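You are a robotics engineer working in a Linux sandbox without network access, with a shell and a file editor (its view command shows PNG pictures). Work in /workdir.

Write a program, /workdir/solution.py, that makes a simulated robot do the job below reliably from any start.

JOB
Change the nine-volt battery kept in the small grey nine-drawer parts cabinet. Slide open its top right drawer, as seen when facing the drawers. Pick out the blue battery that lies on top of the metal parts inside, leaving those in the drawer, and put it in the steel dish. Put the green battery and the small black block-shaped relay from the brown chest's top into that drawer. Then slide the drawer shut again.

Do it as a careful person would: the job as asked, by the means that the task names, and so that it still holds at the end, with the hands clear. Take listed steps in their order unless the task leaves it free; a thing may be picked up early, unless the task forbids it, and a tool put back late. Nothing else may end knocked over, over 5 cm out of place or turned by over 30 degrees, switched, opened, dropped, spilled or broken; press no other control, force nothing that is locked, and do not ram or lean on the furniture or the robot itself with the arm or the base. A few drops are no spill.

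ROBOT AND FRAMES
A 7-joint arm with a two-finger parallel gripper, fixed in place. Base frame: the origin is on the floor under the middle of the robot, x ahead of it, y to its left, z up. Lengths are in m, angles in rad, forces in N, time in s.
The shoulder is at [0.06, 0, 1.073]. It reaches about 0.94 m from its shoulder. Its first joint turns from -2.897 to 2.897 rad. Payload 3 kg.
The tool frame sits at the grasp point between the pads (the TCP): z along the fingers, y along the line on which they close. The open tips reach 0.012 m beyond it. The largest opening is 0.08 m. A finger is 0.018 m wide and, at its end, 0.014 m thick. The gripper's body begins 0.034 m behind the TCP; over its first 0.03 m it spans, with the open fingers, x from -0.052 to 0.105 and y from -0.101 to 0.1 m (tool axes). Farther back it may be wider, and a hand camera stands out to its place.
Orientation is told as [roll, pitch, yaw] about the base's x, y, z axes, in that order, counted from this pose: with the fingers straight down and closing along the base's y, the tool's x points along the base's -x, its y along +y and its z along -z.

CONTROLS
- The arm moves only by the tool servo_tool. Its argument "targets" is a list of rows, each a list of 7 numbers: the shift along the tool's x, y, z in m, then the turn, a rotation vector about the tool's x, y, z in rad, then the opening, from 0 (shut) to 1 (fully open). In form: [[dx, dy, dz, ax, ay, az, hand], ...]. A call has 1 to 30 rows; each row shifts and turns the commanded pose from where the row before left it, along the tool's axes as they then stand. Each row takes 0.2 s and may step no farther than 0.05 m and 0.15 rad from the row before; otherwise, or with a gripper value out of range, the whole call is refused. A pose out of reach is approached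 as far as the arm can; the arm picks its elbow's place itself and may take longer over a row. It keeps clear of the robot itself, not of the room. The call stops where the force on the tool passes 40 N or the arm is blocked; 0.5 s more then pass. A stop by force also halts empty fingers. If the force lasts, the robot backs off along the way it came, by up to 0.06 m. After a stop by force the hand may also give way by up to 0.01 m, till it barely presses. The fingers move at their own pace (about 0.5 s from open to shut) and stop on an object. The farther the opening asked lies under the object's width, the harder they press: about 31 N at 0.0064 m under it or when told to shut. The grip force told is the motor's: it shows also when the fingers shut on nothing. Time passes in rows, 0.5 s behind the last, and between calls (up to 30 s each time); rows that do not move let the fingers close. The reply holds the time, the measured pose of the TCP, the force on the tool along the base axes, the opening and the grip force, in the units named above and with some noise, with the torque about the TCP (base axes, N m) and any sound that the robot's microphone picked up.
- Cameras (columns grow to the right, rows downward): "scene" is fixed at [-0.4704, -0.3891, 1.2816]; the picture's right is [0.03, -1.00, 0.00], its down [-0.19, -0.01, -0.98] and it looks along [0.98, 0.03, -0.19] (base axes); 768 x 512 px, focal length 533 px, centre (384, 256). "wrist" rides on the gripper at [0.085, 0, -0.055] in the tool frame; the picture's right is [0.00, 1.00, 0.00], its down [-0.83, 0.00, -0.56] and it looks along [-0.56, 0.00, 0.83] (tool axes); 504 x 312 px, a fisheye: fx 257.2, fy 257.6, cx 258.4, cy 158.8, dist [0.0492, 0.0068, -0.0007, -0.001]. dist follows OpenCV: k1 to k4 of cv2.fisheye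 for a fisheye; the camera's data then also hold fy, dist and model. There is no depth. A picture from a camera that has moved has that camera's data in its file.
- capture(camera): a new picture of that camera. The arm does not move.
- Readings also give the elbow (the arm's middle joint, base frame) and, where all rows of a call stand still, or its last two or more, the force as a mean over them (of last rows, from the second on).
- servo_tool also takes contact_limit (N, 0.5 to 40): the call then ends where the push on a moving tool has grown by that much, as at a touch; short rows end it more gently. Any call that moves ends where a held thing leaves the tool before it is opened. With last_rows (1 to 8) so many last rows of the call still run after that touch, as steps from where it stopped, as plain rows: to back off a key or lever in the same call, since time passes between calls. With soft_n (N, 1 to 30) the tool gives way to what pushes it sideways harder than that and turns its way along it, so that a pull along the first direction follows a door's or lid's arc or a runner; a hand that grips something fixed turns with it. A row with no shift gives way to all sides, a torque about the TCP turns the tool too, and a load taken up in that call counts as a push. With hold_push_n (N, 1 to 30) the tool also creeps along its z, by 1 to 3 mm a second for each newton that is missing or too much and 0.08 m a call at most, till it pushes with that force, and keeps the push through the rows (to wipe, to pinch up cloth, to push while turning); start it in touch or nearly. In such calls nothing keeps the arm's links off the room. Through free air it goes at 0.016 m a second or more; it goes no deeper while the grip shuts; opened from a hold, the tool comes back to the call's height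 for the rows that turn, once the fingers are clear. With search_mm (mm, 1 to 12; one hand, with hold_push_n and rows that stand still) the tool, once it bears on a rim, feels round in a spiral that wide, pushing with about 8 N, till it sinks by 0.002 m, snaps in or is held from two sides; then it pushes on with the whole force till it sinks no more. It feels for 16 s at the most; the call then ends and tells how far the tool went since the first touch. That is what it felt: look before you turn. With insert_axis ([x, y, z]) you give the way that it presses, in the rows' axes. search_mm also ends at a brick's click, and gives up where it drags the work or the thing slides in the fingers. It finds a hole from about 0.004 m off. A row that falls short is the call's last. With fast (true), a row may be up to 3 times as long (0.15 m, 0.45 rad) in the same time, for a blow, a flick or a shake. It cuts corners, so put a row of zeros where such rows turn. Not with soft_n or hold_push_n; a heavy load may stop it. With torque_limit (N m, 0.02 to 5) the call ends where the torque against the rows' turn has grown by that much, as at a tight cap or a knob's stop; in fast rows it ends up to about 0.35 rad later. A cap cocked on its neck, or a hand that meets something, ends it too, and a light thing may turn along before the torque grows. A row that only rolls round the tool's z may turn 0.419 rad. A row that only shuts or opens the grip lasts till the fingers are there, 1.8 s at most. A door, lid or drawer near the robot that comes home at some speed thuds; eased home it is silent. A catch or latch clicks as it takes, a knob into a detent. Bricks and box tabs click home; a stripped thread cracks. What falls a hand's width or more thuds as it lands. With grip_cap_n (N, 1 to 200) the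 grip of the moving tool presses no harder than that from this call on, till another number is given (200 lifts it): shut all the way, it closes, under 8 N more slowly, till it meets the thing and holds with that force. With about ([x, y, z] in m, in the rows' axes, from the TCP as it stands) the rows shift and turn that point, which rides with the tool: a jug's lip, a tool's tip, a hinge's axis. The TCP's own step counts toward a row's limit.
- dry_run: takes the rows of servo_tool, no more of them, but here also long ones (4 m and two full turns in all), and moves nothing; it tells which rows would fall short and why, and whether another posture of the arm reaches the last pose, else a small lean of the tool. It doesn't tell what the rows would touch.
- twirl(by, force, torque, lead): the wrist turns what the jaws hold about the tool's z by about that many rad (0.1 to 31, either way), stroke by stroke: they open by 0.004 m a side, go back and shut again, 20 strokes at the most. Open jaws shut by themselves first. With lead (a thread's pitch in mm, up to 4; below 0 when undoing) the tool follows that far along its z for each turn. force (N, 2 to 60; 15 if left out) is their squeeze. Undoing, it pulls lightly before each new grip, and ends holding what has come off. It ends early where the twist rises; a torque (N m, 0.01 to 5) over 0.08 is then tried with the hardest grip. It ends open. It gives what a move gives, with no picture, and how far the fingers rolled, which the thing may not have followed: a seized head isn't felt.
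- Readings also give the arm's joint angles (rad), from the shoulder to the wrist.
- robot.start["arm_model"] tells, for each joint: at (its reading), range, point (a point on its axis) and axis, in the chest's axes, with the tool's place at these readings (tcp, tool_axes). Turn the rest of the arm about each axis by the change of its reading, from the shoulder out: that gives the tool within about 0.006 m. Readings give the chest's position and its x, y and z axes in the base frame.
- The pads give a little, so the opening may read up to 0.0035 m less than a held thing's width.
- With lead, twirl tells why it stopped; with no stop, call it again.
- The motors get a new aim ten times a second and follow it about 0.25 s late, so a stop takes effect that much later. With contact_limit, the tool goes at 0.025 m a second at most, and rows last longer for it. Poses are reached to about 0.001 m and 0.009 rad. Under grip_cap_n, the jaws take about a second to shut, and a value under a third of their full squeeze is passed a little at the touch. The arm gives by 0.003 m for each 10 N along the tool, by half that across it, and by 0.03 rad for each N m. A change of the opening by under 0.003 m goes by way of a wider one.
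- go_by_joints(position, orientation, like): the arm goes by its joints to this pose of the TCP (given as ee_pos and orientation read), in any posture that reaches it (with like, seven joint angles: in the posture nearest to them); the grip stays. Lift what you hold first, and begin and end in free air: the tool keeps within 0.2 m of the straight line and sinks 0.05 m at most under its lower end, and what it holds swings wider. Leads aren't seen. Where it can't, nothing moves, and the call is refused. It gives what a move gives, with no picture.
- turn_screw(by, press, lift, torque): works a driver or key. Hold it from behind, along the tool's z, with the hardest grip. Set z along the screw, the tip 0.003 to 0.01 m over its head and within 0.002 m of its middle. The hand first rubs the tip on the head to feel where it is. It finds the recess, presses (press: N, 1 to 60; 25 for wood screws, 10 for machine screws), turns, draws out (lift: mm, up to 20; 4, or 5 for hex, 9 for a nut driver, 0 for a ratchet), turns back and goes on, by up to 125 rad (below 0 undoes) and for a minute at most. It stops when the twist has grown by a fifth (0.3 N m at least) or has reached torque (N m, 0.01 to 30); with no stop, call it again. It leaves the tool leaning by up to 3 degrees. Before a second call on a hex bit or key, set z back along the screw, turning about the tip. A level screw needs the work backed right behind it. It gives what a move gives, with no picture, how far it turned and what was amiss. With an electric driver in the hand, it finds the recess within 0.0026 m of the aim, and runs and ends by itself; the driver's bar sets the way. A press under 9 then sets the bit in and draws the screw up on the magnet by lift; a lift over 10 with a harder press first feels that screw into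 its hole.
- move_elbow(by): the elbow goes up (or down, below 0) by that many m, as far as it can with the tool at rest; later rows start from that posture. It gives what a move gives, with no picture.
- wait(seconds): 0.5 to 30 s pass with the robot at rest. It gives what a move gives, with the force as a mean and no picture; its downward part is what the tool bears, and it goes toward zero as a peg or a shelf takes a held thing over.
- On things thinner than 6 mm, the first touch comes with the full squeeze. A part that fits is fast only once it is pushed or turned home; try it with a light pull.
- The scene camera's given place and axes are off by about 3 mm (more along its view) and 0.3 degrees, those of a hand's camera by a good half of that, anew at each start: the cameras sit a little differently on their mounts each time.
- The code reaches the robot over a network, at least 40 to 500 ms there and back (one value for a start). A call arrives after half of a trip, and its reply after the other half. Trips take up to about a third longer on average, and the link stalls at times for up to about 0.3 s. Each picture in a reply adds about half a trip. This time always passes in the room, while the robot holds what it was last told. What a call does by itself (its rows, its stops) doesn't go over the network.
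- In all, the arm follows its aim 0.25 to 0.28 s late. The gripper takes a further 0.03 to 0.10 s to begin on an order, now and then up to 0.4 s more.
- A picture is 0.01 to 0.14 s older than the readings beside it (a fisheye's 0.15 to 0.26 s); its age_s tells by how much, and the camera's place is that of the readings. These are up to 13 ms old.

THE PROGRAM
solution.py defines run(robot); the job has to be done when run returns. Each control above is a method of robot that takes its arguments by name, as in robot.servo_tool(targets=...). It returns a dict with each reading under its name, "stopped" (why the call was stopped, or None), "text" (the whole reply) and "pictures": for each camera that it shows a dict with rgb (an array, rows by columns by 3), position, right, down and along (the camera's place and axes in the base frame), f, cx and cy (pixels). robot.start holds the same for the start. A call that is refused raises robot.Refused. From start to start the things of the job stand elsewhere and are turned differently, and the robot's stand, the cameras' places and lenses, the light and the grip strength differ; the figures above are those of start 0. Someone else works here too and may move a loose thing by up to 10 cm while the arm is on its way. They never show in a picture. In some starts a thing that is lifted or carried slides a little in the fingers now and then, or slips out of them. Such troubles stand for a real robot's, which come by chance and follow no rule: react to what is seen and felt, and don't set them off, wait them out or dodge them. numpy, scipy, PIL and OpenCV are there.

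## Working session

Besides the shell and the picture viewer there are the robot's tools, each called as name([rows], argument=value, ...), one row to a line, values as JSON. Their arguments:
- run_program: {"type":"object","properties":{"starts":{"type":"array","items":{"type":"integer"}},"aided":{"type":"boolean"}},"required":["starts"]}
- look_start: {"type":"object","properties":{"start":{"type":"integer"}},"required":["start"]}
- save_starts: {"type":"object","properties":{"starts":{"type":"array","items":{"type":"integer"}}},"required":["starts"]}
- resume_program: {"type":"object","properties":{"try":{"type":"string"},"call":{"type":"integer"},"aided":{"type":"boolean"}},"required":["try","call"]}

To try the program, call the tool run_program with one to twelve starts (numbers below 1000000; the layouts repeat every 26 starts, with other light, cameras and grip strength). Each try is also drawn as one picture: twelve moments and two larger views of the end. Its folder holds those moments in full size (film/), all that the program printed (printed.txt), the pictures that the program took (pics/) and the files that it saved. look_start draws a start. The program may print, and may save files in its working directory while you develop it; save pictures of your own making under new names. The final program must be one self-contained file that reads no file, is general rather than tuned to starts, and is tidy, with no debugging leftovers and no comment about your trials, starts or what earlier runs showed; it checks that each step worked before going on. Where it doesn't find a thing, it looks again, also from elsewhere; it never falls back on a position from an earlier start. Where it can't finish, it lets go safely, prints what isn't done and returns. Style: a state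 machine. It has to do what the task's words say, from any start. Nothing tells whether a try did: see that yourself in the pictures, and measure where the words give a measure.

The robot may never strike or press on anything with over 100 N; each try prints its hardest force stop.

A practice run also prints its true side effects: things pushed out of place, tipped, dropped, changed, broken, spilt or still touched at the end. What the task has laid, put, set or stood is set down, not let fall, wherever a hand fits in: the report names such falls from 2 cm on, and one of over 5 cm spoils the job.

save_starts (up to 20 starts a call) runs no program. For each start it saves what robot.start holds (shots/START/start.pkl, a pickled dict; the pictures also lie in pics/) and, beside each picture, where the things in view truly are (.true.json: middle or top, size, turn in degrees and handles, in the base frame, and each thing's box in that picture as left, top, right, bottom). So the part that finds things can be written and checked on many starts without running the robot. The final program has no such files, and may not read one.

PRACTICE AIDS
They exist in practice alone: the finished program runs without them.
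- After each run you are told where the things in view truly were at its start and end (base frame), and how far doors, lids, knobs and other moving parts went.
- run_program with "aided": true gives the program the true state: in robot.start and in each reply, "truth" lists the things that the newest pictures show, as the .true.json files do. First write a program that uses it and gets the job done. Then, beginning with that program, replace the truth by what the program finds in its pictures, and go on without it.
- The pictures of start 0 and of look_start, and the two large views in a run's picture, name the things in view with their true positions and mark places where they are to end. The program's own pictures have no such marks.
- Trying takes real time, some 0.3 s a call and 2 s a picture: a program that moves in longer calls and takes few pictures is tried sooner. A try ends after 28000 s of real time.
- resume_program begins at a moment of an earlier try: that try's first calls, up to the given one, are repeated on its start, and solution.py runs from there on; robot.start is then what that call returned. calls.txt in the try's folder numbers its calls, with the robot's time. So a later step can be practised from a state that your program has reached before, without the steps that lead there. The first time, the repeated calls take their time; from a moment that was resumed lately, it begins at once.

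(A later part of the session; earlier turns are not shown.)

run_program(starts=[173,64,65,66,67,68,70,71,72,73,74,75])

```text
start 173: the program ran to its end; ended at 227 s after 116 calls; force stops 0; side effects: none; picture: runs/019_start173/film.png
truly, at the start (base frame, m): top right parts cabinet drawer middle [0.342, 0.555, 1.032], slid to 0.0004 (shut 0.0, open 0.125); steel dish middle [0.047, 0.418, 0.82], turned -67.0 degrees; green nine-volt battery middle [0.222, 0.468, 0.808], turned -1.0 degrees; black relay middle [0.179, 0.317, 0.808], turned -56.0 degrees; top middle parts cabinet drawer middle [0.251, 0.647, 1.032], slid to 0.0 (shut 0.0, open 0.125)
truly, at the end (base frame, m): top right parts cabinet drawer middle [0.343, 0.556, 1.032], slid to -0.0 (shut 0.0, open 0.125); blue nine-volt battery middle [0.045, 0.418, 0.812], turned -134.0 degrees; steel dish middle [0.047, 0.418, 0.82], turned -67.0 degrees; middle right parts cabinet drawer middle [0.343, 0.556, 0.935], slid to 0.0 (shut 0.0, open 0.125); middle middle parts cabinet drawer middle [0.251, 0.647, 0.935], slid to 0.0 (shut 0.0, open 0.125); top middle parts cabinet drawer middle [0.251, 0.647, 1.032], slid to 0.0 (shut 0.0, open 0.125); green ring choke middle [0.252, 0.648, 0.915], turned -115.0 degrees; bottom right parts cabinet drawer middle [0.343, 0.556, 0.838], slid to 0.0 (shut 0.0, open 0.125); yellow film capacitor middle [0.344, 0.557, 0.819], turned -125.0 degrees; bottom middle parts cabinet drawer middle [0.251, 0.647, 0.838], slid to 0.0 (shut 0.0, open 0.125); middle left parts cabinet drawer middle [0.16, 0.738, 0.935], slid to 0.0 (shut 0.0, open 0.125); top left parts cabinet drawer middle [0.16, 0.738, 1.032], slid to 0.0 (shut 0.0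, open 0.125); bottom left parts cabinet drawer middle [0.16, 0.738, 0.838], slid to 0.0 (shut 0.0, open 0.125); small green circuit board middle [-0.071, 0.651, 0.806], turned -60.0 degrees; black electrolytic capacitor middle [0.161, 0.74, 0.827], turned -135.0 degrees
truly, parts that move: top right parts cabinet drawer slides from 0 (shut) to 125 (open) mm: 0.4 at the start, -0 to 122.8 on the way, -0 at the end; top middle parts cabinet drawer slides from 0 (shut) to 125 (open) mm: 0 at the start, 0 to 0 on the way, 0 at the end; top left parts cabinet drawer slides from 0 (shut) to 125 (open) mm: 0 at the start, 0 to 0 on the way, 0 at the end; middle middle parts cabinet drawer slides from 0 (shut) to 125 (open) mm: 0 at the start, 0 to 0 on the way, 0 at the end; middle right parts cabinet drawer slides from 0 (shut) to 125 (open) mm: 0 at the start, 0 to 0 on the way, 0 at the end; middle left parts cabinet drawer slides from 0 (shut) to 125 (open) mm: 0 at the start, 0 to 0 on the way, 0 at the end; bottom right parts cabinet drawer slides from 0 (shut) to 125 (open) mm: 0 at the start, 0 to 0 on the way, 0 at the end; bottom middle parts cabinet drawer slides from 0 (shut) to 125 (open) mm: 0 at the start, 0 to 0 on the way, 0 at the end
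The green battery slipped out of the fingers.
The green battery slipped out of the fingers.
Done.

start 64: the program ran to its end; ended at 229 s after 103 calls; force stops 0; side effects: none; picture: runs/019_start64/film.png
truly, at the start (base frame, m): top right parts cabinet drawer middle [0.625, 0.556, 1.032], slid to 0.0 (shut 0.0, open 0.125); blue nine-volt battery middle [0.613, 0.542, 1.067], turned -135.0 degrees; steel dish middle [0.276, 0.764, 0.82], turned -155.0 degrees; green nine-volt battery middle [0.415, 0.428, 0.808], turned -171.0 degrees; black relay middle [0.479, 0.534, 0.808], turned -126.0 degrees
truly, at the end (base frame, m): top right parts cabinet drawer middle [0.625, 0.556, 1.032], slid to -0.0 (shut 0.0, open 0.125); blue nine-volt battery middle [0.271, 0.767, 0.812], turned -166.0 degrees; steel dish middle [0.276, 0.766, 0.82], turned -155.0 degrees; green nine-volt battery middle [0.626, 0.57, 1.067], turned -135.0 degrees; black relay middle [0.606, 0.525, 1.066], turned -135.0 degrees; small green circuit board middle [0.212, 0.651, 0.806], turned -60.0 degrees; middle left parts cabinet drawer middle [0.442, 0.738, 0.935], slid to 0.0 (shut 0.0, open 0.125); top left parts cabinet drawer middle [0.442, 0.738, 1.032], slid to 0.0 (shut 0.0, open 0.125); bottom left parts cabinet drawer middle [0.442, 0.738, 0.838], slid to 0.0 (shut 0.0, open 0.125); black electrolytic capacitor middle [0.443, 0.74, 0.827], turned -135.0 degrees; middle middle parts cabinet drawer middle [0.534, 0.647, 0.935], slid to 0.0 (shut 0.0, open 0.125); top middle parts cabinet drawer middle [0.534, 0.647, 1.032], slid to 0.0 (shut 0.0, open 0.125); bottom middle parts cabinet drawer middle [0.534, 0.647, 0.838], slid to 0.0 (shut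 0.0, open 0.125); top brown chest drawer middle [0.236, 0.675, 0.642], slid to 0.0 (shut 0.0, open 0.343); middle right parts cabinet drawer middle [0.625, 0.556, 0.935], slid to 0.0 (shut 0.0, open 0.125); finned heat sink middle [0.626, 0.555, 1.021], turned -135.0 degrees
truly, parts that move: top right parts cabinet drawer slides from 0 (shut) to 125 (open) mm: 0 at the start, 0 to 124 on the way, -0 at the end; top middle parts cabinet drawer slides from 0 (shut) to 125 (open) mm: 0 at the start, 0 to 0 on the way, 0 at the end; top left parts cabinet drawer slides from 0 (shut) to 125 (open) mm: 0 at the start, 0 to 0 on the way, 0 at the end; middle middle parts cabinet drawer slides from 0 (shut) to 125 (open) mm: 0 at the start, 0 to 0 on the way, 0 at the end; middle right parts cabinet drawer slides from 0 (shut) to 125 (open) mm: 0 at the start, 0 to 0 on the way, 0 at the end; middle left parts cabinet drawer slides from 0 (shut) to 125 (open) mm: 0 at the start, 0 to 0 on the way, 0 at the end; bottom right parts cabinet drawer slides from 0 (shut) to 125 (open) mm: 0 at the start, 0 to 0 on the way, 0 at the end; bottom middle parts cabinet drawer slides from 0 (shut) to 125 (open) mm: 0 at the start, 0 to 0 on the way, 0 at the end
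Done.

start 65: the program ran to its end; ended at 196 s after 91 calls; force stops 0; side effects: none; picture: runs/019_start65/film.png
truly, at the start (base frame, m): top right parts cabinet drawer middle [0.625, 0.556, 1.032], slid to 0.0 (shut 0.0, open 0.125); blue nine-volt battery middle [0.613, 0.542, 1.067], turned -135.0 degrees; steel dish middle [0.462, 0.518, 0.82], turned 137.0 degrees; green nine-volt battery middle [0.197, 0.53, 0.808], turned 101.0 degrees; black relay middle [0.485, 0.317, 0.808], turned 131.0 degrees
truly, at the end (base frame, m): top right parts cabinet drawer middle [0.625, 0.556, 1.032], slid to -0.0 (shut 0.0, open 0.125); blue nine-volt battery middle [0.463, 0.522, 0.812], turned -167.0 degrees; steel dish middle [0.461, 0.519, 0.82], turned 136.0 degrees; black relay middle [0.607, 0.523, 1.066], turned 135.0 degrees; middle middle parts cabinet drawer middle [0.534, 0.647, 0.935], slid to 0.0 (shut 0.0, open 0.125); green ring choke middle [0.535, 0.648, 0.915], turned -115.0 degrees; top middle parts cabinet drawer middle [0.534, 0.647, 1.032], slid to 0.0 (shut 0.0, open 0.125); middle left parts cabinet drawer middle [0.442, 0.738, 0.935], slid to 0.0 (shut 0.0, open 0.125); bottom middle parts cabinet drawer middle [0.534, 0.647, 0.838], slid to 0.0 (shut 0.0, open 0.125); bottom left parts cabinet drawer middle [0.442, 0.738, 0.838], slid to 0.0 (shut 0.0, open 0.125); black electrolytic capacitor middle [0.443, 0.74, 0.827], turned -135.0 degrees; small green circuit board middle [0.212, 0.651, 0.806], turned -60.0 degrees; middle right parts cabinet drawer middle [0.625, 0.556, 0.935], slid to 0.0 (shut 0.0, open 0.125); finned heat sink middle [0.626, 0.555, 1.021], turned -135.0 degrees; aluminium power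 unit middle [0.626, 0.555, 1.047], turned -45.0 degrees; bottom right parts cabinet drawer middle [0.625, 0.556, 0.838], slid to 0.0 (shut 0.0, open 0.125)
truly, parts that move: top right parts cabinet drawer slides from 0 (shut) to 125 (open) mm: 0 at the start, 0 to 123.6 on the way, -0 at the end; top middle parts cabinet drawer slides from 0 (shut) to 125 (open) mm: 0 at the start, 0 to 0 on the way, 0 at the end; top left parts cabinet drawer slides from 0 (shut) to 125 (open) mm: 0 at the start, 0 to 0 on the way, 0 at the end; middle middle parts cabinet drawer slides from 0 (shut) to 125 (open) mm: 0 at the start, 0 to 0 on the way, 0 at the end; middle right parts cabinet drawer slides from 0 (shut) to 125 (open) mm: 0 at the start, 0 to 0 on the way, 0 at the end; middle left parts cabinet drawer slides from 0 (shut) to 125 (open) mm: 0 at the start, 0 to 0 on the way, 0 at the end; bottom right parts cabinet drawer slides from 0 (shut) to 125 (open) mm: 0 at the start, 0 to 0 on the way, 0 at the end; bottom middle parts cabinet drawer slides from 0 (shut) to 125 (open) mm: 0 at the start, 0 to 0 on the way, 0 at the end
The blue battery slipped out of the fingers.
Done.

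start 66: the program ran to its end; ended at 171 s after 79 calls; force stops 0; side effects: none; picture: runs/019_start66/film.png
truly, at the start (base frame, m): top right parts cabinet drawer middle [0.835, 0.05, 1.032], slid to 0.0 (shut 0.0, open 0.125); blue nine-volt battery middle [0.816, 0.05, 1.067], turned 180.0 degrees; steel dish middle [0.571, 0.23, 0.82], turned 53.0 degrees; green nine-volt battery middle [0.511, 0.057, 0.808], turned -9.0 degrees; black relay middle [0.574, 0.092, 0.808], turned 167.0 degrees
truly, at the end (base frame, m): top right parts cabinet drawer middle [0.835, 0.05, 1.032], slid to -0.0 (shut 0.0, open 0.125); blue nine-volt battery middle [0.567, 0.23, 0.812], turned 180.0 degrees; steel dish middle [0.571, 0.23, 0.82], turned 53.0 degrees; small green circuit board middle [0.61, 0.41, 0.806], turned -105.0 degrees; middle left parts cabinet drawer middle [0.835, 0.309, 0.935], slid to 0.0 (shut 0.0, open 0.125); blue electrolytic capacitor middle [0.837, 0.309, 1.019], turned -150.0 degrees; top left parts cabinet drawer middle [0.835, 0.309, 1.032], slid to 0.0 (shut 0.0, open 0.125); middle middle parts cabinet drawer middle [0.835, 0.18, 0.935], slid to 0.0 (shut 0.0, open 0.125); top middle parts cabinet drawer middle [0.835, 0.18, 1.032], slid to 0.0 (shut 0.0, open 0.125); green ring choke middle [0.837, 0.18, 0.915], turned -160.0 degrees; bottom left parts cabinet drawer middle [0.835, 0.309, 0.838], slid to 0.0 (shut 0.0, open 0.125); black electrolytic capacitor middle [0.837, 0.309, 0.827], turned 180.0 degrees; bottom middle parts cabinet drawer middle [0.835, 0.18, 0.838], slid to 0.0 (shut 0.0, open 0.125); middle right parts cabinet drawer middle [0.835, 0.05, 0.935], slid to 0.0 (shut 0.0, open 0.125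); finned heat sink middle [0.835, 0.05, 1.021], turned 180.0 degrees; top brown chest drawer middle [0.644, 0.41, 0.642], slid to 0.0 (shut 0.0, open 0.343)
truly, parts that move: top right parts cabinet drawer slides from 0 (shut) to 125 (open) mm: 0 at the start, 0 to 122.4 on the way, -0 at the end; top middle parts cabinet drawer slides from 0 (shut) to 125 (open) mm: 0 at the start, 0 to 0 on the way, 0 at the end; top left parts cabinet drawer slides from 0 (shut) to 125 (open) mm: 0 at the start, 0 to 0 on the way, 0 at the end; middle middle parts cabinet drawer slides from 0 (shut) to 125 (open) mm: 0 at the start, 0 to 0 on the way, 0 at the end; middle right parts cabinet drawer slides from 0 (shut) to 125 (open) mm: 0 at the start, 0 to 0 on the way, 0 at the end; middle left parts cabinet drawer slides from 0 (shut) to 125 (open) mm: 0 at the start, 0 to 0 on the way, 0 at the end; bottom right parts cabinet drawer slides from 0 (shut) to 125 (open) mm: 0 at the start, 0 to 0 on the way, 0 at the end; bottom middle parts cabinet drawer slides from 0 (shut) to 125 (open) mm: 0 at the start, 0 to 0 on the way, 0 at the end
Done.

start 67: the program ran to its end; ended at 175 s after 79 calls; force stops 0; side effects: none; picture: runs/019_start67/film.png
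truly, at the start (base frame, m): top right parts cabinet drawer middle [0.625, 0.485, 1.032], slid to 0.0 (shut 0.0, open 0.125); blue nine-volt battery middle [0.605, 0.463, 1.067], turned -135.0 degrees; steel dish middle [0.347, 0.59, 0.82], turned -131.0 degrees; green nine-volt battery middle [0.285, 0.512, 0.808], turned -79.0 degrees; black relay middle [0.421, 0.234, 0.808], turned 84.0 degrees
truly, at the end (base frame, m): top right parts cabinet drawer middle [0.625, 0.485, 1.032], slid to -0.0 (shut 0.0, open 0.125); blue nine-volt battery middle [0.348, 0.592, 0.812], turned -135.0 degrees; steel dish middle [0.347, 0.591, 0.82], turned -131.0 degrees; black relay middle [0.605, 0.452, 1.066], turned 45.0 degrees; small green circuit board middle [0.212, 0.58, 0.806], turned -60.0 degrees; middle left parts cabinet drawer middle [0.442, 0.668, 0.935], slid to 0.0 (shut 0.0, open 0.125); blue electrolytic capacitor middle [0.443, 0.669, 1.019], turned -105.0 degrees; top left parts cabinet drawer middle [0.442, 0.668, 1.032], slid to 0.0 (shut 0.0, open 0.125); bottom left parts cabinet drawer middle [0.442, 0.668, 0.838], slid to 0.0 (shut 0.0, open 0.125); black electrolytic capacitor middle [0.443, 0.669, 0.827], turned -135.0 degrees; middle middle parts cabinet drawer middle [0.534, 0.576, 0.935], slid to 0.0 (shut 0.0, open 0.125); green ring choke middle [0.535, 0.577, 0.915], turned -115.0 degrees; top middle parts cabinet drawer middle [0.534, 0.576, 1.032], slid to 0.0 (shut 0.0, open 0.125); bottom middle parts cabinet drawer middle [0.534, 0.576, 0.838], slid to 0.0 (shut 0.0, open 0.125); top brown chest drawer middle [0.236, 0.604, 0.642], slid to 0.0 (shut 0.0, open 0.343); finned heat sink middle [0.618, 0.476, 1.021], turned -135.0 degrees
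truly, parts that move: top right parts cabinet drawer slides from 0 (shut) to 125 (open) mm: 0 at the start, 0 to 122.1 on the way, -0 at the end; top middle parts cabinet drawer slides from 0 (shut) to 125 (open) mm: 0 at the start, 0 to 0 on the way, 0 at the end; top left parts cabinet drawer slides from 0 (shut) to 125 (open) mm: 0 at the start, 0 to 0 on the way, 0 at the end; middle middle parts cabinet drawer slides from 0 (shut) to 125 (open) mm: 0 at the start, 0 to 0 on the way, 0 at the end; middle right parts cabinet drawer slides from 0 (shut) to 125 (open) mm: 0 at the start, 0 to 0 on the way, 0 at the end; middle left parts cabinet drawer slides from 0 (shut) to 125 (open) mm: 0 at the start, 0 to 0 on the way, 0 at the end; bottom right parts cabinet drawer slides from 0 (shut) to 125 (open) mm: 0 at the start, 0 to 0 on the way, 0 at the end; bottom middle parts cabinet drawer slides from 0 (shut) to 125 (open) mm: 0 at the start, 0 to 0 on the way, 0 at the end
Done.

start 68: the program ran to its end; ended at 214 s after 96 calls; force stops 0; side effects: none; picture: runs/019_start68/film.png
truly, at the start (base frame, m): top right parts cabinet drawer middle [0.199, 0.785, 1.032], slid to 0.0 (shut 0.0, open 0.125); blue nine-volt battery middle [0.2, 0.766, 1.067], turned -90.0 degrees; steel dish middle [0.033, 0.513, 0.82], turned 96.0 degrees; green nine-volt battery middle [0.269, 0.521, 0.808], turned -109.0 degrees; black relay middle [0.195, 0.599, 0.808], turned -129.0 degrees
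truly, at the end (base frame, m): top right parts cabinet drawer middle [0.199, 0.785, 1.032], slid to -0.0 (shut 0.0, open 0.125); blue nine-volt battery middle [0.057, 0.59, 0.812], turned -134.0 degrees; steel dish middle [0.059, 0.592, 0.82], turned 98.0 degrees; green nine-volt battery middle [0.195, 0.794, 1.067], turned -89.0 degrees; black relay middle [0.21, 0.749, 1.066], turned -89.0 degrees; middle middle parts cabinet drawer middle [0.07, 0.785, 0.935], slid to 0.0 (shut 0.0, open 0.125); green ring choke middle [0.07, 0.786, 0.915], turned -70.0 degrees; top middle parts cabinet drawer middle [0.07, 0.785, 1.032], slid to 0.0 (shut 0.0, open 0.125); middle left parts cabinet drawer middle [-0.059, 0.785, 0.935], slid to 0.0 (shut 0.0, open 0.125); bottom middle parts cabinet drawer middle [0.07, 0.785, 0.838], slid to 0.0 (shut 0.0, open 0.125); bottom left parts cabinet drawer middle [-0.059, 0.785, 0.838], slid to 0.0 (shut 0.0, open 0.125); black electrolytic capacitor middle [-0.059, 0.786, 0.827], turned -90.0 degrees; small green circuit board middle [-0.16, 0.56, 0.806], turned -15.0 degrees; middle right parts cabinet drawer middle [0.199, 0.785, 0.935], slid to 0.0 (shut 0.0, open 0.125); finned heat sink middle [0.2, 0.785, 1.021], turned -90.0 degrees; aluminium power unit middle [0.203, 0.784, 1.047], turned 2.0 degrees
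truly, parts that move: top right parts cabinet drawer slides from 0 (shut) to 125 (open) mm: 0 at the start, 0 to 123.8 on the way, -0 at the end; top middle parts cabinet drawer slides from 0 (shut) to 125 (open) mm: 0 at the start, 0 to 0 on the way, 0 at the end; top left parts cabinet drawer slides from 0 (shut) to 125 (open) mm: 0 at the start, 0 to 0 on the way, 0 at the end; middle middle parts cabinet drawer slides from 0 (shut) to 125 (open) mm: 0 at the start, 0 to 0 on the way, 0 at the end; middle right parts cabinet drawer slides from 0 (shut) to 125 (open) mm: 0 at the start, 0 to 0 on the way, 0 at the end; middle left parts cabinet drawer slides from 0 (shut) to 125 (open) mm: 0 at the start, 0 to 0 on the way, 0 at the end; bottom right parts cabinet drawer slides from 0 (shut) to 125 (open) mm: 0 at the start, 0 to 0 on the way, 0 at the end; bottom middle parts cabinet drawer slides from 0 (shut) to 125 (open) mm: 0 at the start, 0 to 0 on the way, 0 at the end
Done.

start 70: the program ran to its end; ended at 178 s after 79 calls; force stops 0; side effects: none; picture: runs/019_start70/film.png
truly, at the start (base frame, m): top right parts cabinet drawer middle [0.199, 0.785, 1.032], slid to 0.0 (shut 0.0, open 0.125); blue nine-volt battery middle [0.2, 0.766, 1.067], turned -90.0 degrees; steel dish middle [0.009, 0.645, 0.82], turned 89.0 degrees; green nine-volt battery middle [0.051, 0.536, 0.808], turned -64.0 degrees; top right parts cabinet drawer inside top [0.199, 0.786, 1.006], turned 0.0 degrees; black relay middle [0.163, 0.589, 0.808], turned -76.0 degrees
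truly, at the end (base frame, m): top right parts cabinet drawer middle [0.199, 0.785, 1.032], slid to -0.0 (shut 0.0, open 0.125); blue nine-volt battery middle [0.007, 0.64, 0.812], turned -92.0 degrees; steel dish middle [0.008, 0.644, 0.82], turned 88.0 degrees; green nine-volt battery middle [0.19, 0.797, 1.067], turned -90.0 degrees; top right parts cabinet drawer inside top [0.199, 0.787, 1.006], turned 0.0 degrees; black relay middle [0.206, 0.751, 1.066], turned -90.0 degrees; middle middle parts cabinet drawer middle [0.07, 0.785, 0.935], slid to 0.0 (shut 0.0, open 0.125); green ring choke middle [0.07, 0.786, 0.915], turned -70.0 degrees; top middle parts cabinet drawer middle [0.07, 0.785, 1.032], slid to 0.0 (shut 0.0, open 0.125); middle left parts cabinet drawer middle [-0.059, 0.785, 0.935], slid to 0.0 (shut 0.0, open 0.125); bottom middle parts cabinet drawer middle [0.07, 0.785, 0.838], slid to 0.0 (shut 0.0, open 0.125); bottom left parts cabinet drawer middle [-0.059, 0.785, 0.838], slid to 0.0 (shut 0.0, open 0.125); black electrolytic capacitor middle [-0.059, 0.786, 0.827], turned -90.0 degrees; small green circuit board middle [-0.16, 0.56, 0.806], turned -15.0 degrees; middle right parts cabinet drawer middle [0.199, 0.785, 0.935], slid to 0.0 (shut 0.0, open 0.125); finned heat sink middle [0.2, 0.785, 1.021], turned -90.0 degrees
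truly, parts that move: top right parts cabinet drawer slides from 0 (shut) to 125 (open) mm: 0 at the start, 0 to 124.6 on the way, -0 at the end; top middle parts cabinet drawer slides from 0 (shut) to 125 (open) mm: 0 at the start, 0 to 0 on the way, 0 at the end; top left parts cabinet drawer slides from 0 (shut) to 125 (open) mm: 0 at the start, 0 to 0 on the way, 0 at the end; middle middle parts cabinet drawer slides from 0 (shut) to 125 (open) mm: 0 at the start, 0 to 0 on the way, 0 at the end; middle right parts cabinet drawer slides from 0 (shut) to 125 (open) mm: 0 at the start, 0 to 0 on the way, 0 at the end; middle left parts cabinet drawer slides from 0 (shut) to 125 (open) mm: 0 at the start, 0 to 0 on the way, 0 at the end; bottom right parts cabinet drawer slides from 0 (shut) to 125 (open) mm: 0 at the start, 0 to 0 on the way, 0 at the end; bottom middle parts cabinet drawer slides from 0 (shut) to 125 (open) mm: 0 at the start, 0 to 0 on the way, 0 at the end
Done.

start 71: the program ran to its end; ended at 208 s after 99 calls; force stops 0; side effects: none; picture: runs/019_start71/film.png
truly, at the start (base frame, m): top right parts cabinet drawer middle [0.151, -0.835, 1.032], slid to 0.0 (shut 0.0, open 0.125); blue nine-volt battery middle [0.15, -0.816, 1.067], turned 90.0 degrees; steel dish middle [0.379, -0.674, 0.82], turned -171.0 degrees; green nine-volt battery middle [0.271, -0.666, 0.808], turned 20.0 degrees; black relay middle [0.085, -0.533, 0.808], turned -5.0 degrees
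truly, at the end (base frame, m): blue nine-volt battery middle [0.38, -0.669, 0.812], turned 89.0 degrees; steel dish middle [0.38, -0.674, 0.82], turned -171.0 degrees; middle middle parts cabinet drawer middle [0.28, -0.835, 0.935], slid to 0.0 (shut 0.0, open 0.125); green ring choke middle [0.28, -0.836, 0.915], turned 110.0 degrees; middle left parts cabinet drawer middle [0.41, -0.835, 0.935], slid to 0.0 (shut 0.0, open 0.125); blue electrolytic capacitor middle [0.41, -0.836, 1.019], turned 120.0 degrees; top left parts cabinet drawer middle [0.41, -0.835, 1.032], slid to 0.0 (shut 0.0, open 0.125); bottom middle parts cabinet drawer middle [0.28, -0.835, 0.838], slid to 0.0 (shut 0.0, open 0.125); bottom left parts cabinet drawer middle [0.41, -0.835, 0.838], slid to 0.0 (shut 0.0, open 0.125); black electrolytic capacitor middle [0.41, -0.836, 0.827], turned 90.0 degrees; small green circuit board middle [0.51, -0.61, 0.806], turned 165.0 degrees; middle right parts cabinet drawer middle [0.151, -0.835, 0.935], slid to 0.0 (shut 0.0, open 0.125); bottom right parts cabinet drawer middle [0.151, -0.835, 0.838], slid to 0.0 (shut 0.0, open 0.125); yellow film capacitor middle [0.151, -0.836, 0.819], turned 100.0 degrees; top brown chest drawer middle [0.51, -0.644, 0.642], slid to 0.0 (shut 0.0, open 0.343)
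truly, parts that move: top right parts cabinet drawer slides from 0 (shut) to 125 (open) mm: 0 at the start, 0 to 122.8 on the way, -0 at the end; top middle parts cabinet drawer slides from 0 (shut) to 125 (open) mm: 0 at the start, 0 to 0 on the way, 0 at the end; top left parts cabinet drawer slides from 0 (shut) to 125 (open) mm: 0 at the start, 0 to 0 on the way, 0 at the end; middle middle parts cabinet drawer slides from 0 (shut) to 125 (open) mm: 0 at the start, 0 to 0 on the way, 0 at the end; middle right parts cabinet drawer slides from 0 (shut) to 125 (open) mm: 0 at the start, 0 to 0 on the way, 0 at the end; middle left parts cabinet drawer slides from 0 (shut) to 125 (open) mm: 0 at the start, 0 to 0 on the way, 0 at the end; bottom right parts cabinet drawer slides from 0 (shut) to 125 (open) mm: 0 at the start, 0 to 0 on the way, 0 at the end; bottom middle parts cabinet drawer slides from 0 (shut) to 125 (open) mm: 0 at the start, 0 to 0 on the way, 0 at the end
Done.

start 72: the program ran to its end; ended at 175 s after 81 calls; force stops 0; side effects: none; picture: runs/019_start72/film.png
truly, at the start (base frame, m): top right parts cabinet drawer middle [0.696, 0.485, 1.032], slid to 0.0 (shut 0.0, open 0.125); blue nine-volt battery middle [0.683, 0.471, 1.067], turned -135.0 degrees; steel dish middle [0.443, 0.516, 0.82], turned 17.0 degrees; green nine-volt battery middle [0.488, 0.374, 0.808], turned 92.0 degrees; top right parts cabinet drawer inside top [0.697, 0.486, 1.006], turned -45.0 degrees; black relay middle [0.367, 0.477, 0.808], turned 139.0 degrees
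truly, at the end (base frame, m): top right parts cabinet drawer middle [0.696, 0.485, 1.032], slid to -0.0 (shut 0.0, open 0.125); blue nine-volt battery middle [0.44, 0.512, 0.812], turned -135.0 degrees; steel dish middle [0.443, 0.516, 0.82], turned 17.0 degrees; green nine-volt battery middle [0.703, 0.493, 1.067], turned 136.0 degrees; black relay middle [0.676, 0.456, 1.066], turned 137.0 degrees; middle middle parts cabinet drawer middle [0.605, 0.576, 0.935], slid to 0.0 (shut 0.0, open 0.125); green ring choke middle [0.606, 0.577, 0.915], turned -115.0 degrees; top middle parts cabinet drawer middle [0.605, 0.576, 1.032], slid to 0.0 (shut 0.0, open 0.125); middle left parts cabinet drawer middle [0.513, 0.668, 0.935], slid to 0.0 (shut 0.0, open 0.125); bottom middle parts cabinet drawer middle [0.605, 0.576, 0.838], slid to 0.0 (shut 0.0, open 0.125); bottom left parts cabinet drawer middle [0.513, 0.668, 0.838], slid to 0.0 (shut 0.0, open 0.125); black electrolytic capacitor middle [0.514, 0.669, 0.827], turned -135.0 degrees; small green circuit board middle [0.283, 0.58, 0.806], turned -60.0 degrees; middle right parts cabinet drawer middle [0.696, 0.485, 0.935], slid to 0.0 (shut 0.0, open 0.125); finned heat sink middle [0.696, 0.484, 1.021], turned -135.0 degrees; aluminium power unit middle [0.696, 0.484, 1.047], turned -45.0 degrees
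truly, parts that move: top right parts cabinet drawer slides from 0 (shut) to 125 (open) mm: 0 at the start, 0 to 123.9 on the way, -0 at the end; top middle parts cabinet drawer slides from 0 (shut) to 125 (open) mm: 0 at the start, 0 to 0 on the way, 0 at the end; top left parts cabinet drawer slides from 0 (shut) to 125 (open) mm: 0 at the start, 0 to 0 on the way, 0 at the end; middle middle parts cabinet drawer slides from 0 (shut) to 125 (open) mm: 0 at the start, 0 to 0 on the way, 0 at the end; middle right parts cabinet drawer slides from 0 (shut) to 125 (open) mm: 0 at the start, 0 to 0 on the way, 0 at the end; middle left parts cabinet drawer slides from 0 (shut) to 125 (open) mm: 0 at the start, 0 to 0 on the way, 0 at the end; bottom right parts cabinet drawer slides from 0 (shut) to 125 (open) mm: 0 at the start, 0 to 0 on the way, 0 at the end; bottom middle parts cabinet drawer slides from 0 (shut) to 125 (open) mm: 0 at the start, 0 to 0 on the way, 0 at the end
Done.

start 73: the program ran to its end; ended at 199 s after 98 calls; force stops 0; side effects: none; picture: runs/019_start73/film.png
truly, at the start (base frame, m): top right parts cabinet drawer middle [0.885, -0.099, 1.032], slid to 0.0 (shut 0.0, open 0.125); blue nine-volt battery middle [0.866, -0.1, 1.067], turned 180.0 degrees; steel dish middle [0.764, 0.135, 0.82], turned 71.0 degrees; green nine-volt battery middle [0.747, -0.012, 0.808], turned -176.0 degrees; black relay middle [0.67, -0.126, 0.808], turned 179.0 degrees
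truly, at the end (base frame, m): top right parts cabinet drawer middle [0.885, -0.099, 1.032], slid to -0.0 (shut 0.0, open 0.125); blue nine-volt battery middle [0.764, 0.135, 0.812], turned 179.0 degrees; steel dish middle [0.764, 0.136, 0.82], turned 71.0 degrees; green nine-volt battery middle [0.894, -0.092, 1.067], turned -180.0 degrees; black relay middle [0.847, -0.109, 1.066], turned -180.0 degrees; middle middle parts cabinet drawer middle [0.885, 0.03, 0.935], slid to 0.0 (shut 0.0, open 0.125); green ring choke middle [0.886, 0.03, 0.915], turned -160.0 degrees; top middle parts cabinet drawer middle [0.885, 0.03, 1.032], slid to 0.0 (shut 0.0, open 0.125); middle left parts cabinet drawer middle [0.885, 0.159, 0.935], slid to 0.0 (shut 0.0, open 0.125); bottom middle parts cabinet drawer middle [0.885, 0.03, 0.838], slid to 0.0 (shut 0.0, open 0.125); bottom left parts cabinet drawer middle [0.885, 0.159, 0.838], slid to 0.0 (shut 0.0, open 0.125); black electrolytic capacitor middle [0.886, 0.159, 0.827], turned 180.0 degrees; small green circuit board middle [0.66, 0.26, 0.806], turned -105.0 degrees; middle right parts cabinet drawer middle [0.885, -0.099, 0.935], slid to 0.0 (shut 0.0, open 0.125); finned heat sink middle [0.885, -0.1, 1.021], turned -180.0 degrees; aluminium power unit middle [0.885, -0.1, 1.047], turned -90.0 degrees
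truly, parts that move: top right parts cabinet drawer slides from 0 (shut) to 125 (open) mm: 0 at the start, 0 to 123.7 on the way, -0 at the end; top middle parts cabinet drawer slides from 0 (shut) to 125 (open) mm: 0 at the start, 0 to 0 on the way, 0 at the end; top left parts cabinet drawer slides from 0 (shut) to 125 (open) mm: 0 at the start, 0 to 0 on the way, 0 at the end; middle middle parts cabinet drawer slides from 0 (shut) to 125 (open) mm: 0 at the start, 0 to 0 on the way, 0 at the end; middle right parts cabinet drawer slides from 0 (shut) to 125 (open) mm: 0 at the start, 0 to 0 on the way, 0 at the end; middle left parts cabinet drawer slides from 0 (shut) to 125 (open) mm: 0 at the start, 0 to 0 on the way, 0 at the end; bottom right parts cabinet drawer slides from 0 (shut) to 125 (open) mm: 0 at the start, 0 to 0 on the way, 0 at the end; bottom middle parts cabinet drawer slides from 0 (shut) to 125 (open) mm: 0 at the start, 0 to 0 on the way, 0 at the end
The green battery slipped out of the fingers.
The blue battery slipped out of the fingers.
Done.

start 74: the program ran to its end; ended at 228 s after 94 calls; force stops 0; side effects: none; picture: runs/019_start74/film.png
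truly, at the start (base frame, m): top right parts cabinet drawer middle [0.625, 0.556, 1.032], slid to 0.0 (shut 0.0, open 0.125); blue nine-volt battery middle [0.613, 0.542, 1.067], turned -135.0 degrees; steel dish middle [0.363, 0.558, 0.82], turned 69.0 degrees; green nine-volt battery middle [0.355, 0.397, 0.808], turned -15.0 degrees; black relay middle [0.487, 0.449, 0.808], turned -75.0 degrees
truly, at the end (base frame, m): top right parts cabinet drawer middle [0.625, 0.556, 1.032], slid to -0.0 (shut 0.0, open 0.125); blue nine-volt battery middle [0.36, 0.56, 0.812], turned -135.0 degrees; steel dish middle [0.362, 0.56, 0.82], turned 69.0 degrees; black relay middle [0.606, 0.525, 1.066], turned -45.0 degrees; middle middle parts cabinet drawer middle [0.534, 0.647, 0.935], slid to 0.0 (shut 0.0, open 0.125); green ring choke middle [0.535, 0.648, 0.915], turned -115.0 degrees; top middle parts cabinet drawer middle [0.534, 0.647, 1.032], slid to 0.0 (shut 0.0, open 0.125); middle left parts cabinet drawer middle [0.442, 0.738, 0.935], slid to 0.0 (shut 0.0, open 0.125); bottom middle parts cabinet drawer middle [0.534, 0.647, 0.838], slid to 0.0 (shut 0.0, open 0.125); bottom left parts cabinet drawer middle [0.442, 0.738, 0.838], slid to 0.0 (shut 0.0, open 0.125); black electrolytic capacitor middle [0.443, 0.74, 0.827], turned -135.0 degrees; small green circuit board middle [0.212, 0.651, 0.806], turned -60.0 degrees; middle right parts cabinet drawer middle [0.625, 0.556, 0.935], slid to 0.0 (shut 0.0, open 0.125); finned heat sink middle [0.626, 0.555, 1.021], turned -135.0 degrees; aluminium power unit middle [0.626, 0.555, 1.047], turned -45.0 degrees; bottom right parts cabinet drawer middle [0.625, 0.556, 0.838], slid to 0.0 (shut 0.0, open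 0.125)
truly, parts that move: top right parts cabinet drawer slides from 0 (shut) to 125 (open) mm: 0 at the start, 0 to 124.8 on the way, -0 at the end; top middle parts cabinet drawer slides from 0 (shut) to 125 (open) mm: 0 at the start, 0 to 0 on the way, 0 at the end; top left parts cabinet drawer slides from 0 (shut) to 125 (open) mm: 0 at the start, 0 to 0 on the way, 0 at the end; middle middle parts cabinet drawer slides from 0 (shut) to 125 (open) mm: 0 at the start, 0 to 0 on the way, 0 at the end; middle right parts cabinet drawer slides from 0 (shut) to 125 (open) mm: 0 at the start, 0 to 0 on the way, 0 at the end; middle left parts cabinet drawer slides from 0 (shut) to 125 (open) mm: 0 at the start, 0 to 0 on the way, 0 at the end; bottom right parts cabinet drawer slides from 0 (shut) to 125 (open) mm: 0 at the start, 0 to 0 on the way, 0 at the end; bottom middle parts cabinet drawer slides from 0 (shut) to 125 (open) mm: 0 at the start, 0 to 0 on the way, 0 at the end
Done.

start 75: the program ran to its end; ended at 192 s after 81 calls; force stops 0; side effects: none; picture: runs/019_start75/film.png
truly, at the start (base frame, m): top right parts cabinet drawer middle [0.885, -0.099, 1.032], slid to 0.0 (shut 0.0, open 0.125); blue nine-volt battery middle [0.866, -0.1, 1.067], turned 180.0 degrees; steel dish middle [0.771, 0.287, 0.82], turned -116.0 degrees; green nine-volt battery middle [0.77, 0.164, 0.808], turned 113.0 degrees; black relay middle [0.673, 0.028, 0.808], turned -132.0 degrees
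truly, at the end (base frame, m): top right parts cabinet drawer middle [0.885, -0.099, 1.032], slid to -0.0 (shut 0.0, open 0.125); blue nine-volt battery middle [0.769, 0.289, 0.812], turned 148.0 degrees; steel dish middle [0.772, 0.287, 0.82], turned -116.0 degrees; green nine-volt battery middle [0.877, -0.092, 1.067], turned 131.0 degrees; black relay middle [0.85, -0.107, 1.066], turned -61.0 degrees; small green circuit board middle [0.66, 0.26, 0.806], turned -105.0 degrees; middle left parts cabinet drawer middle [0.885, 0.159, 0.935], slid to 0.0 (shut 0.0, open 0.125); top left parts cabinet drawer middle [0.885, 0.159, 1.032], slid to 0.0 (shut 0.0, open 0.125); bottom left parts cabinet drawer middle [0.885, 0.159, 0.838], slid to 0.0 (shut 0.0, open 0.125); black electrolytic capacitor middle [0.886, 0.159, 0.827], turned 180.0 degrees; middle middle parts cabinet drawer middle [0.885, 0.03, 0.935], slid to 0.0 (shut 0.0, open 0.125); top middle parts cabinet drawer middle [0.885, 0.03, 1.032], slid to 0.0 (shut 0.0, open 0.125); bottom middle parts cabinet drawer middle [0.885, 0.03, 0.838], slid to 0.0 (shut 0.0, open 0.125); top brown chest drawer middle [0.694, 0.26, 0.642], slid to 0.0 (shut 0.0, open 0.343); middle right parts cabinet drawer middle [0.885, -0.099, 0.935], slid to 0.0 (shut 0.0, open 0.125); finned heat sink middle [0.885, -0.1, 1.021], turned -180.0 degrees
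truly, parts that move: top right parts cabinet drawer slides from 0 (shut) to 125 (open) mm: 0 at the start, 0 to 123.1 on the way, -0 at the end; top middle parts cabinet drawer slides from 0 (shut) to 125 (open) mm: 0 at the start, 0 to 0 on the way, 0 at the end; top left parts cabinet drawer slides from 0 (shut) to 125 (open) mm: 0 at the start, 0 to 0 on the way, 0 at the end; middle middle parts cabinet drawer slides from 0 (shut) to 125 (open) mm: 0 at the start, 0 to 0 on the way, 0 at the end; middle right parts cabinet drawer slides from 0 (shut) to 125 (open) mm: 0 at the start, 0 to 0 on the way, 0 at the end; middle left parts cabinet drawer slides from 0 (shut) to 125 (open) mm: 0 at the start, 0 to 0 on the way, 0 at the end; bottom right parts cabinet drawer slides from 0 (shut) to 125 (open) mm: 0 at the start, 0 to 0 on the way, 0 at the end; bottom middle parts cabinet drawer slides from 0 (shut) to 125 (open) mm: 0 at the start, 0 to 0 on the way, 0 at the end
Done.
```

```bash
cd /workdir && cat > dev/lastlook.py <<'E'
import cv2,numpy as np,glob,sys
ims=[]
for d in sorted(glob.glob('/workdir/runs/%s_start*'%sys.argv[1])):
    f=sorted(glob.glob(d+'/pics/*wrist.png'))[-2];im=cv2.imread(f)[40:290,100:420].astype(float)
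    im=np.clip(im*235/np.percentile(im,99),0,255).astype(np.uint8).copy();cv2.putText(im,d.split('start')[1],(4,20),0,.7,(0,255,255),2);ims.append(im)
while len(ims)%4: ims.append(ims[0]*0)
cv2.imwrite('/workdir/dev/m1.png',np.vstack([np.hstack(ims[i:i+4]) for i in range(0,len(ims),4)]))
E
python3 dev/lastlook.py 019; ls runs/019_start66/pics | tail -4
```

```text
092_wrist.json
092_wrist.png
101_wrist.json
101_wrist.png
```

View /workdir/dev/m1.png

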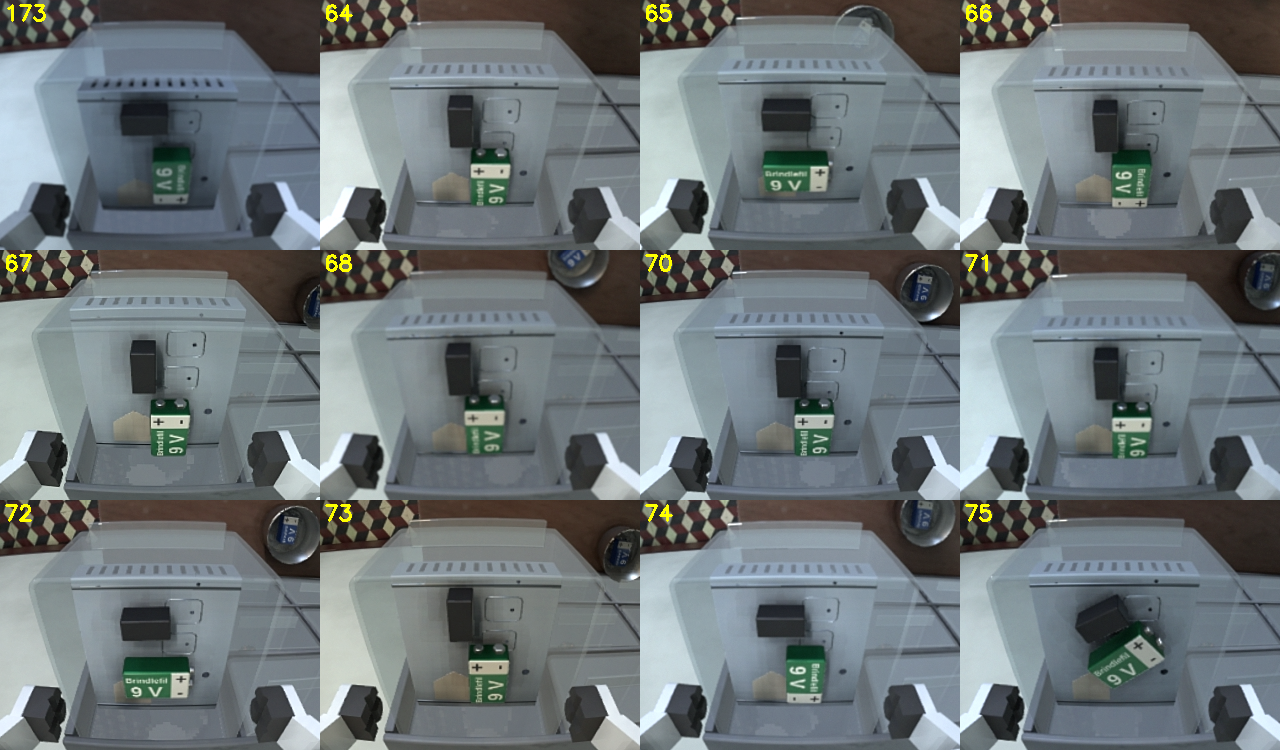

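```bash
cd /workdir && python3 - <<'E'
import cv2,numpy as np,glob
ims=[]
for f in sorted(glob.glob('runs/019_start75/pics/*wrist.png'))[-9:-1]:
    im=cv2.imread(f)[40:290,100:420].astype(float)
    im=np.clip(im*235/np.percentile(im,99),0,255).astype(np.uint8).copy();cv2.putText(im,f[-13:-10],(4,20),0,.7,(0,255,255),2);ims.append(im)
cv2.imwrite('dev/m1.png',np.vstack([np.hstack(ims[i:i+4]) for i in range(0,len(ims),4)]))
E
```

```text
(no output)
```

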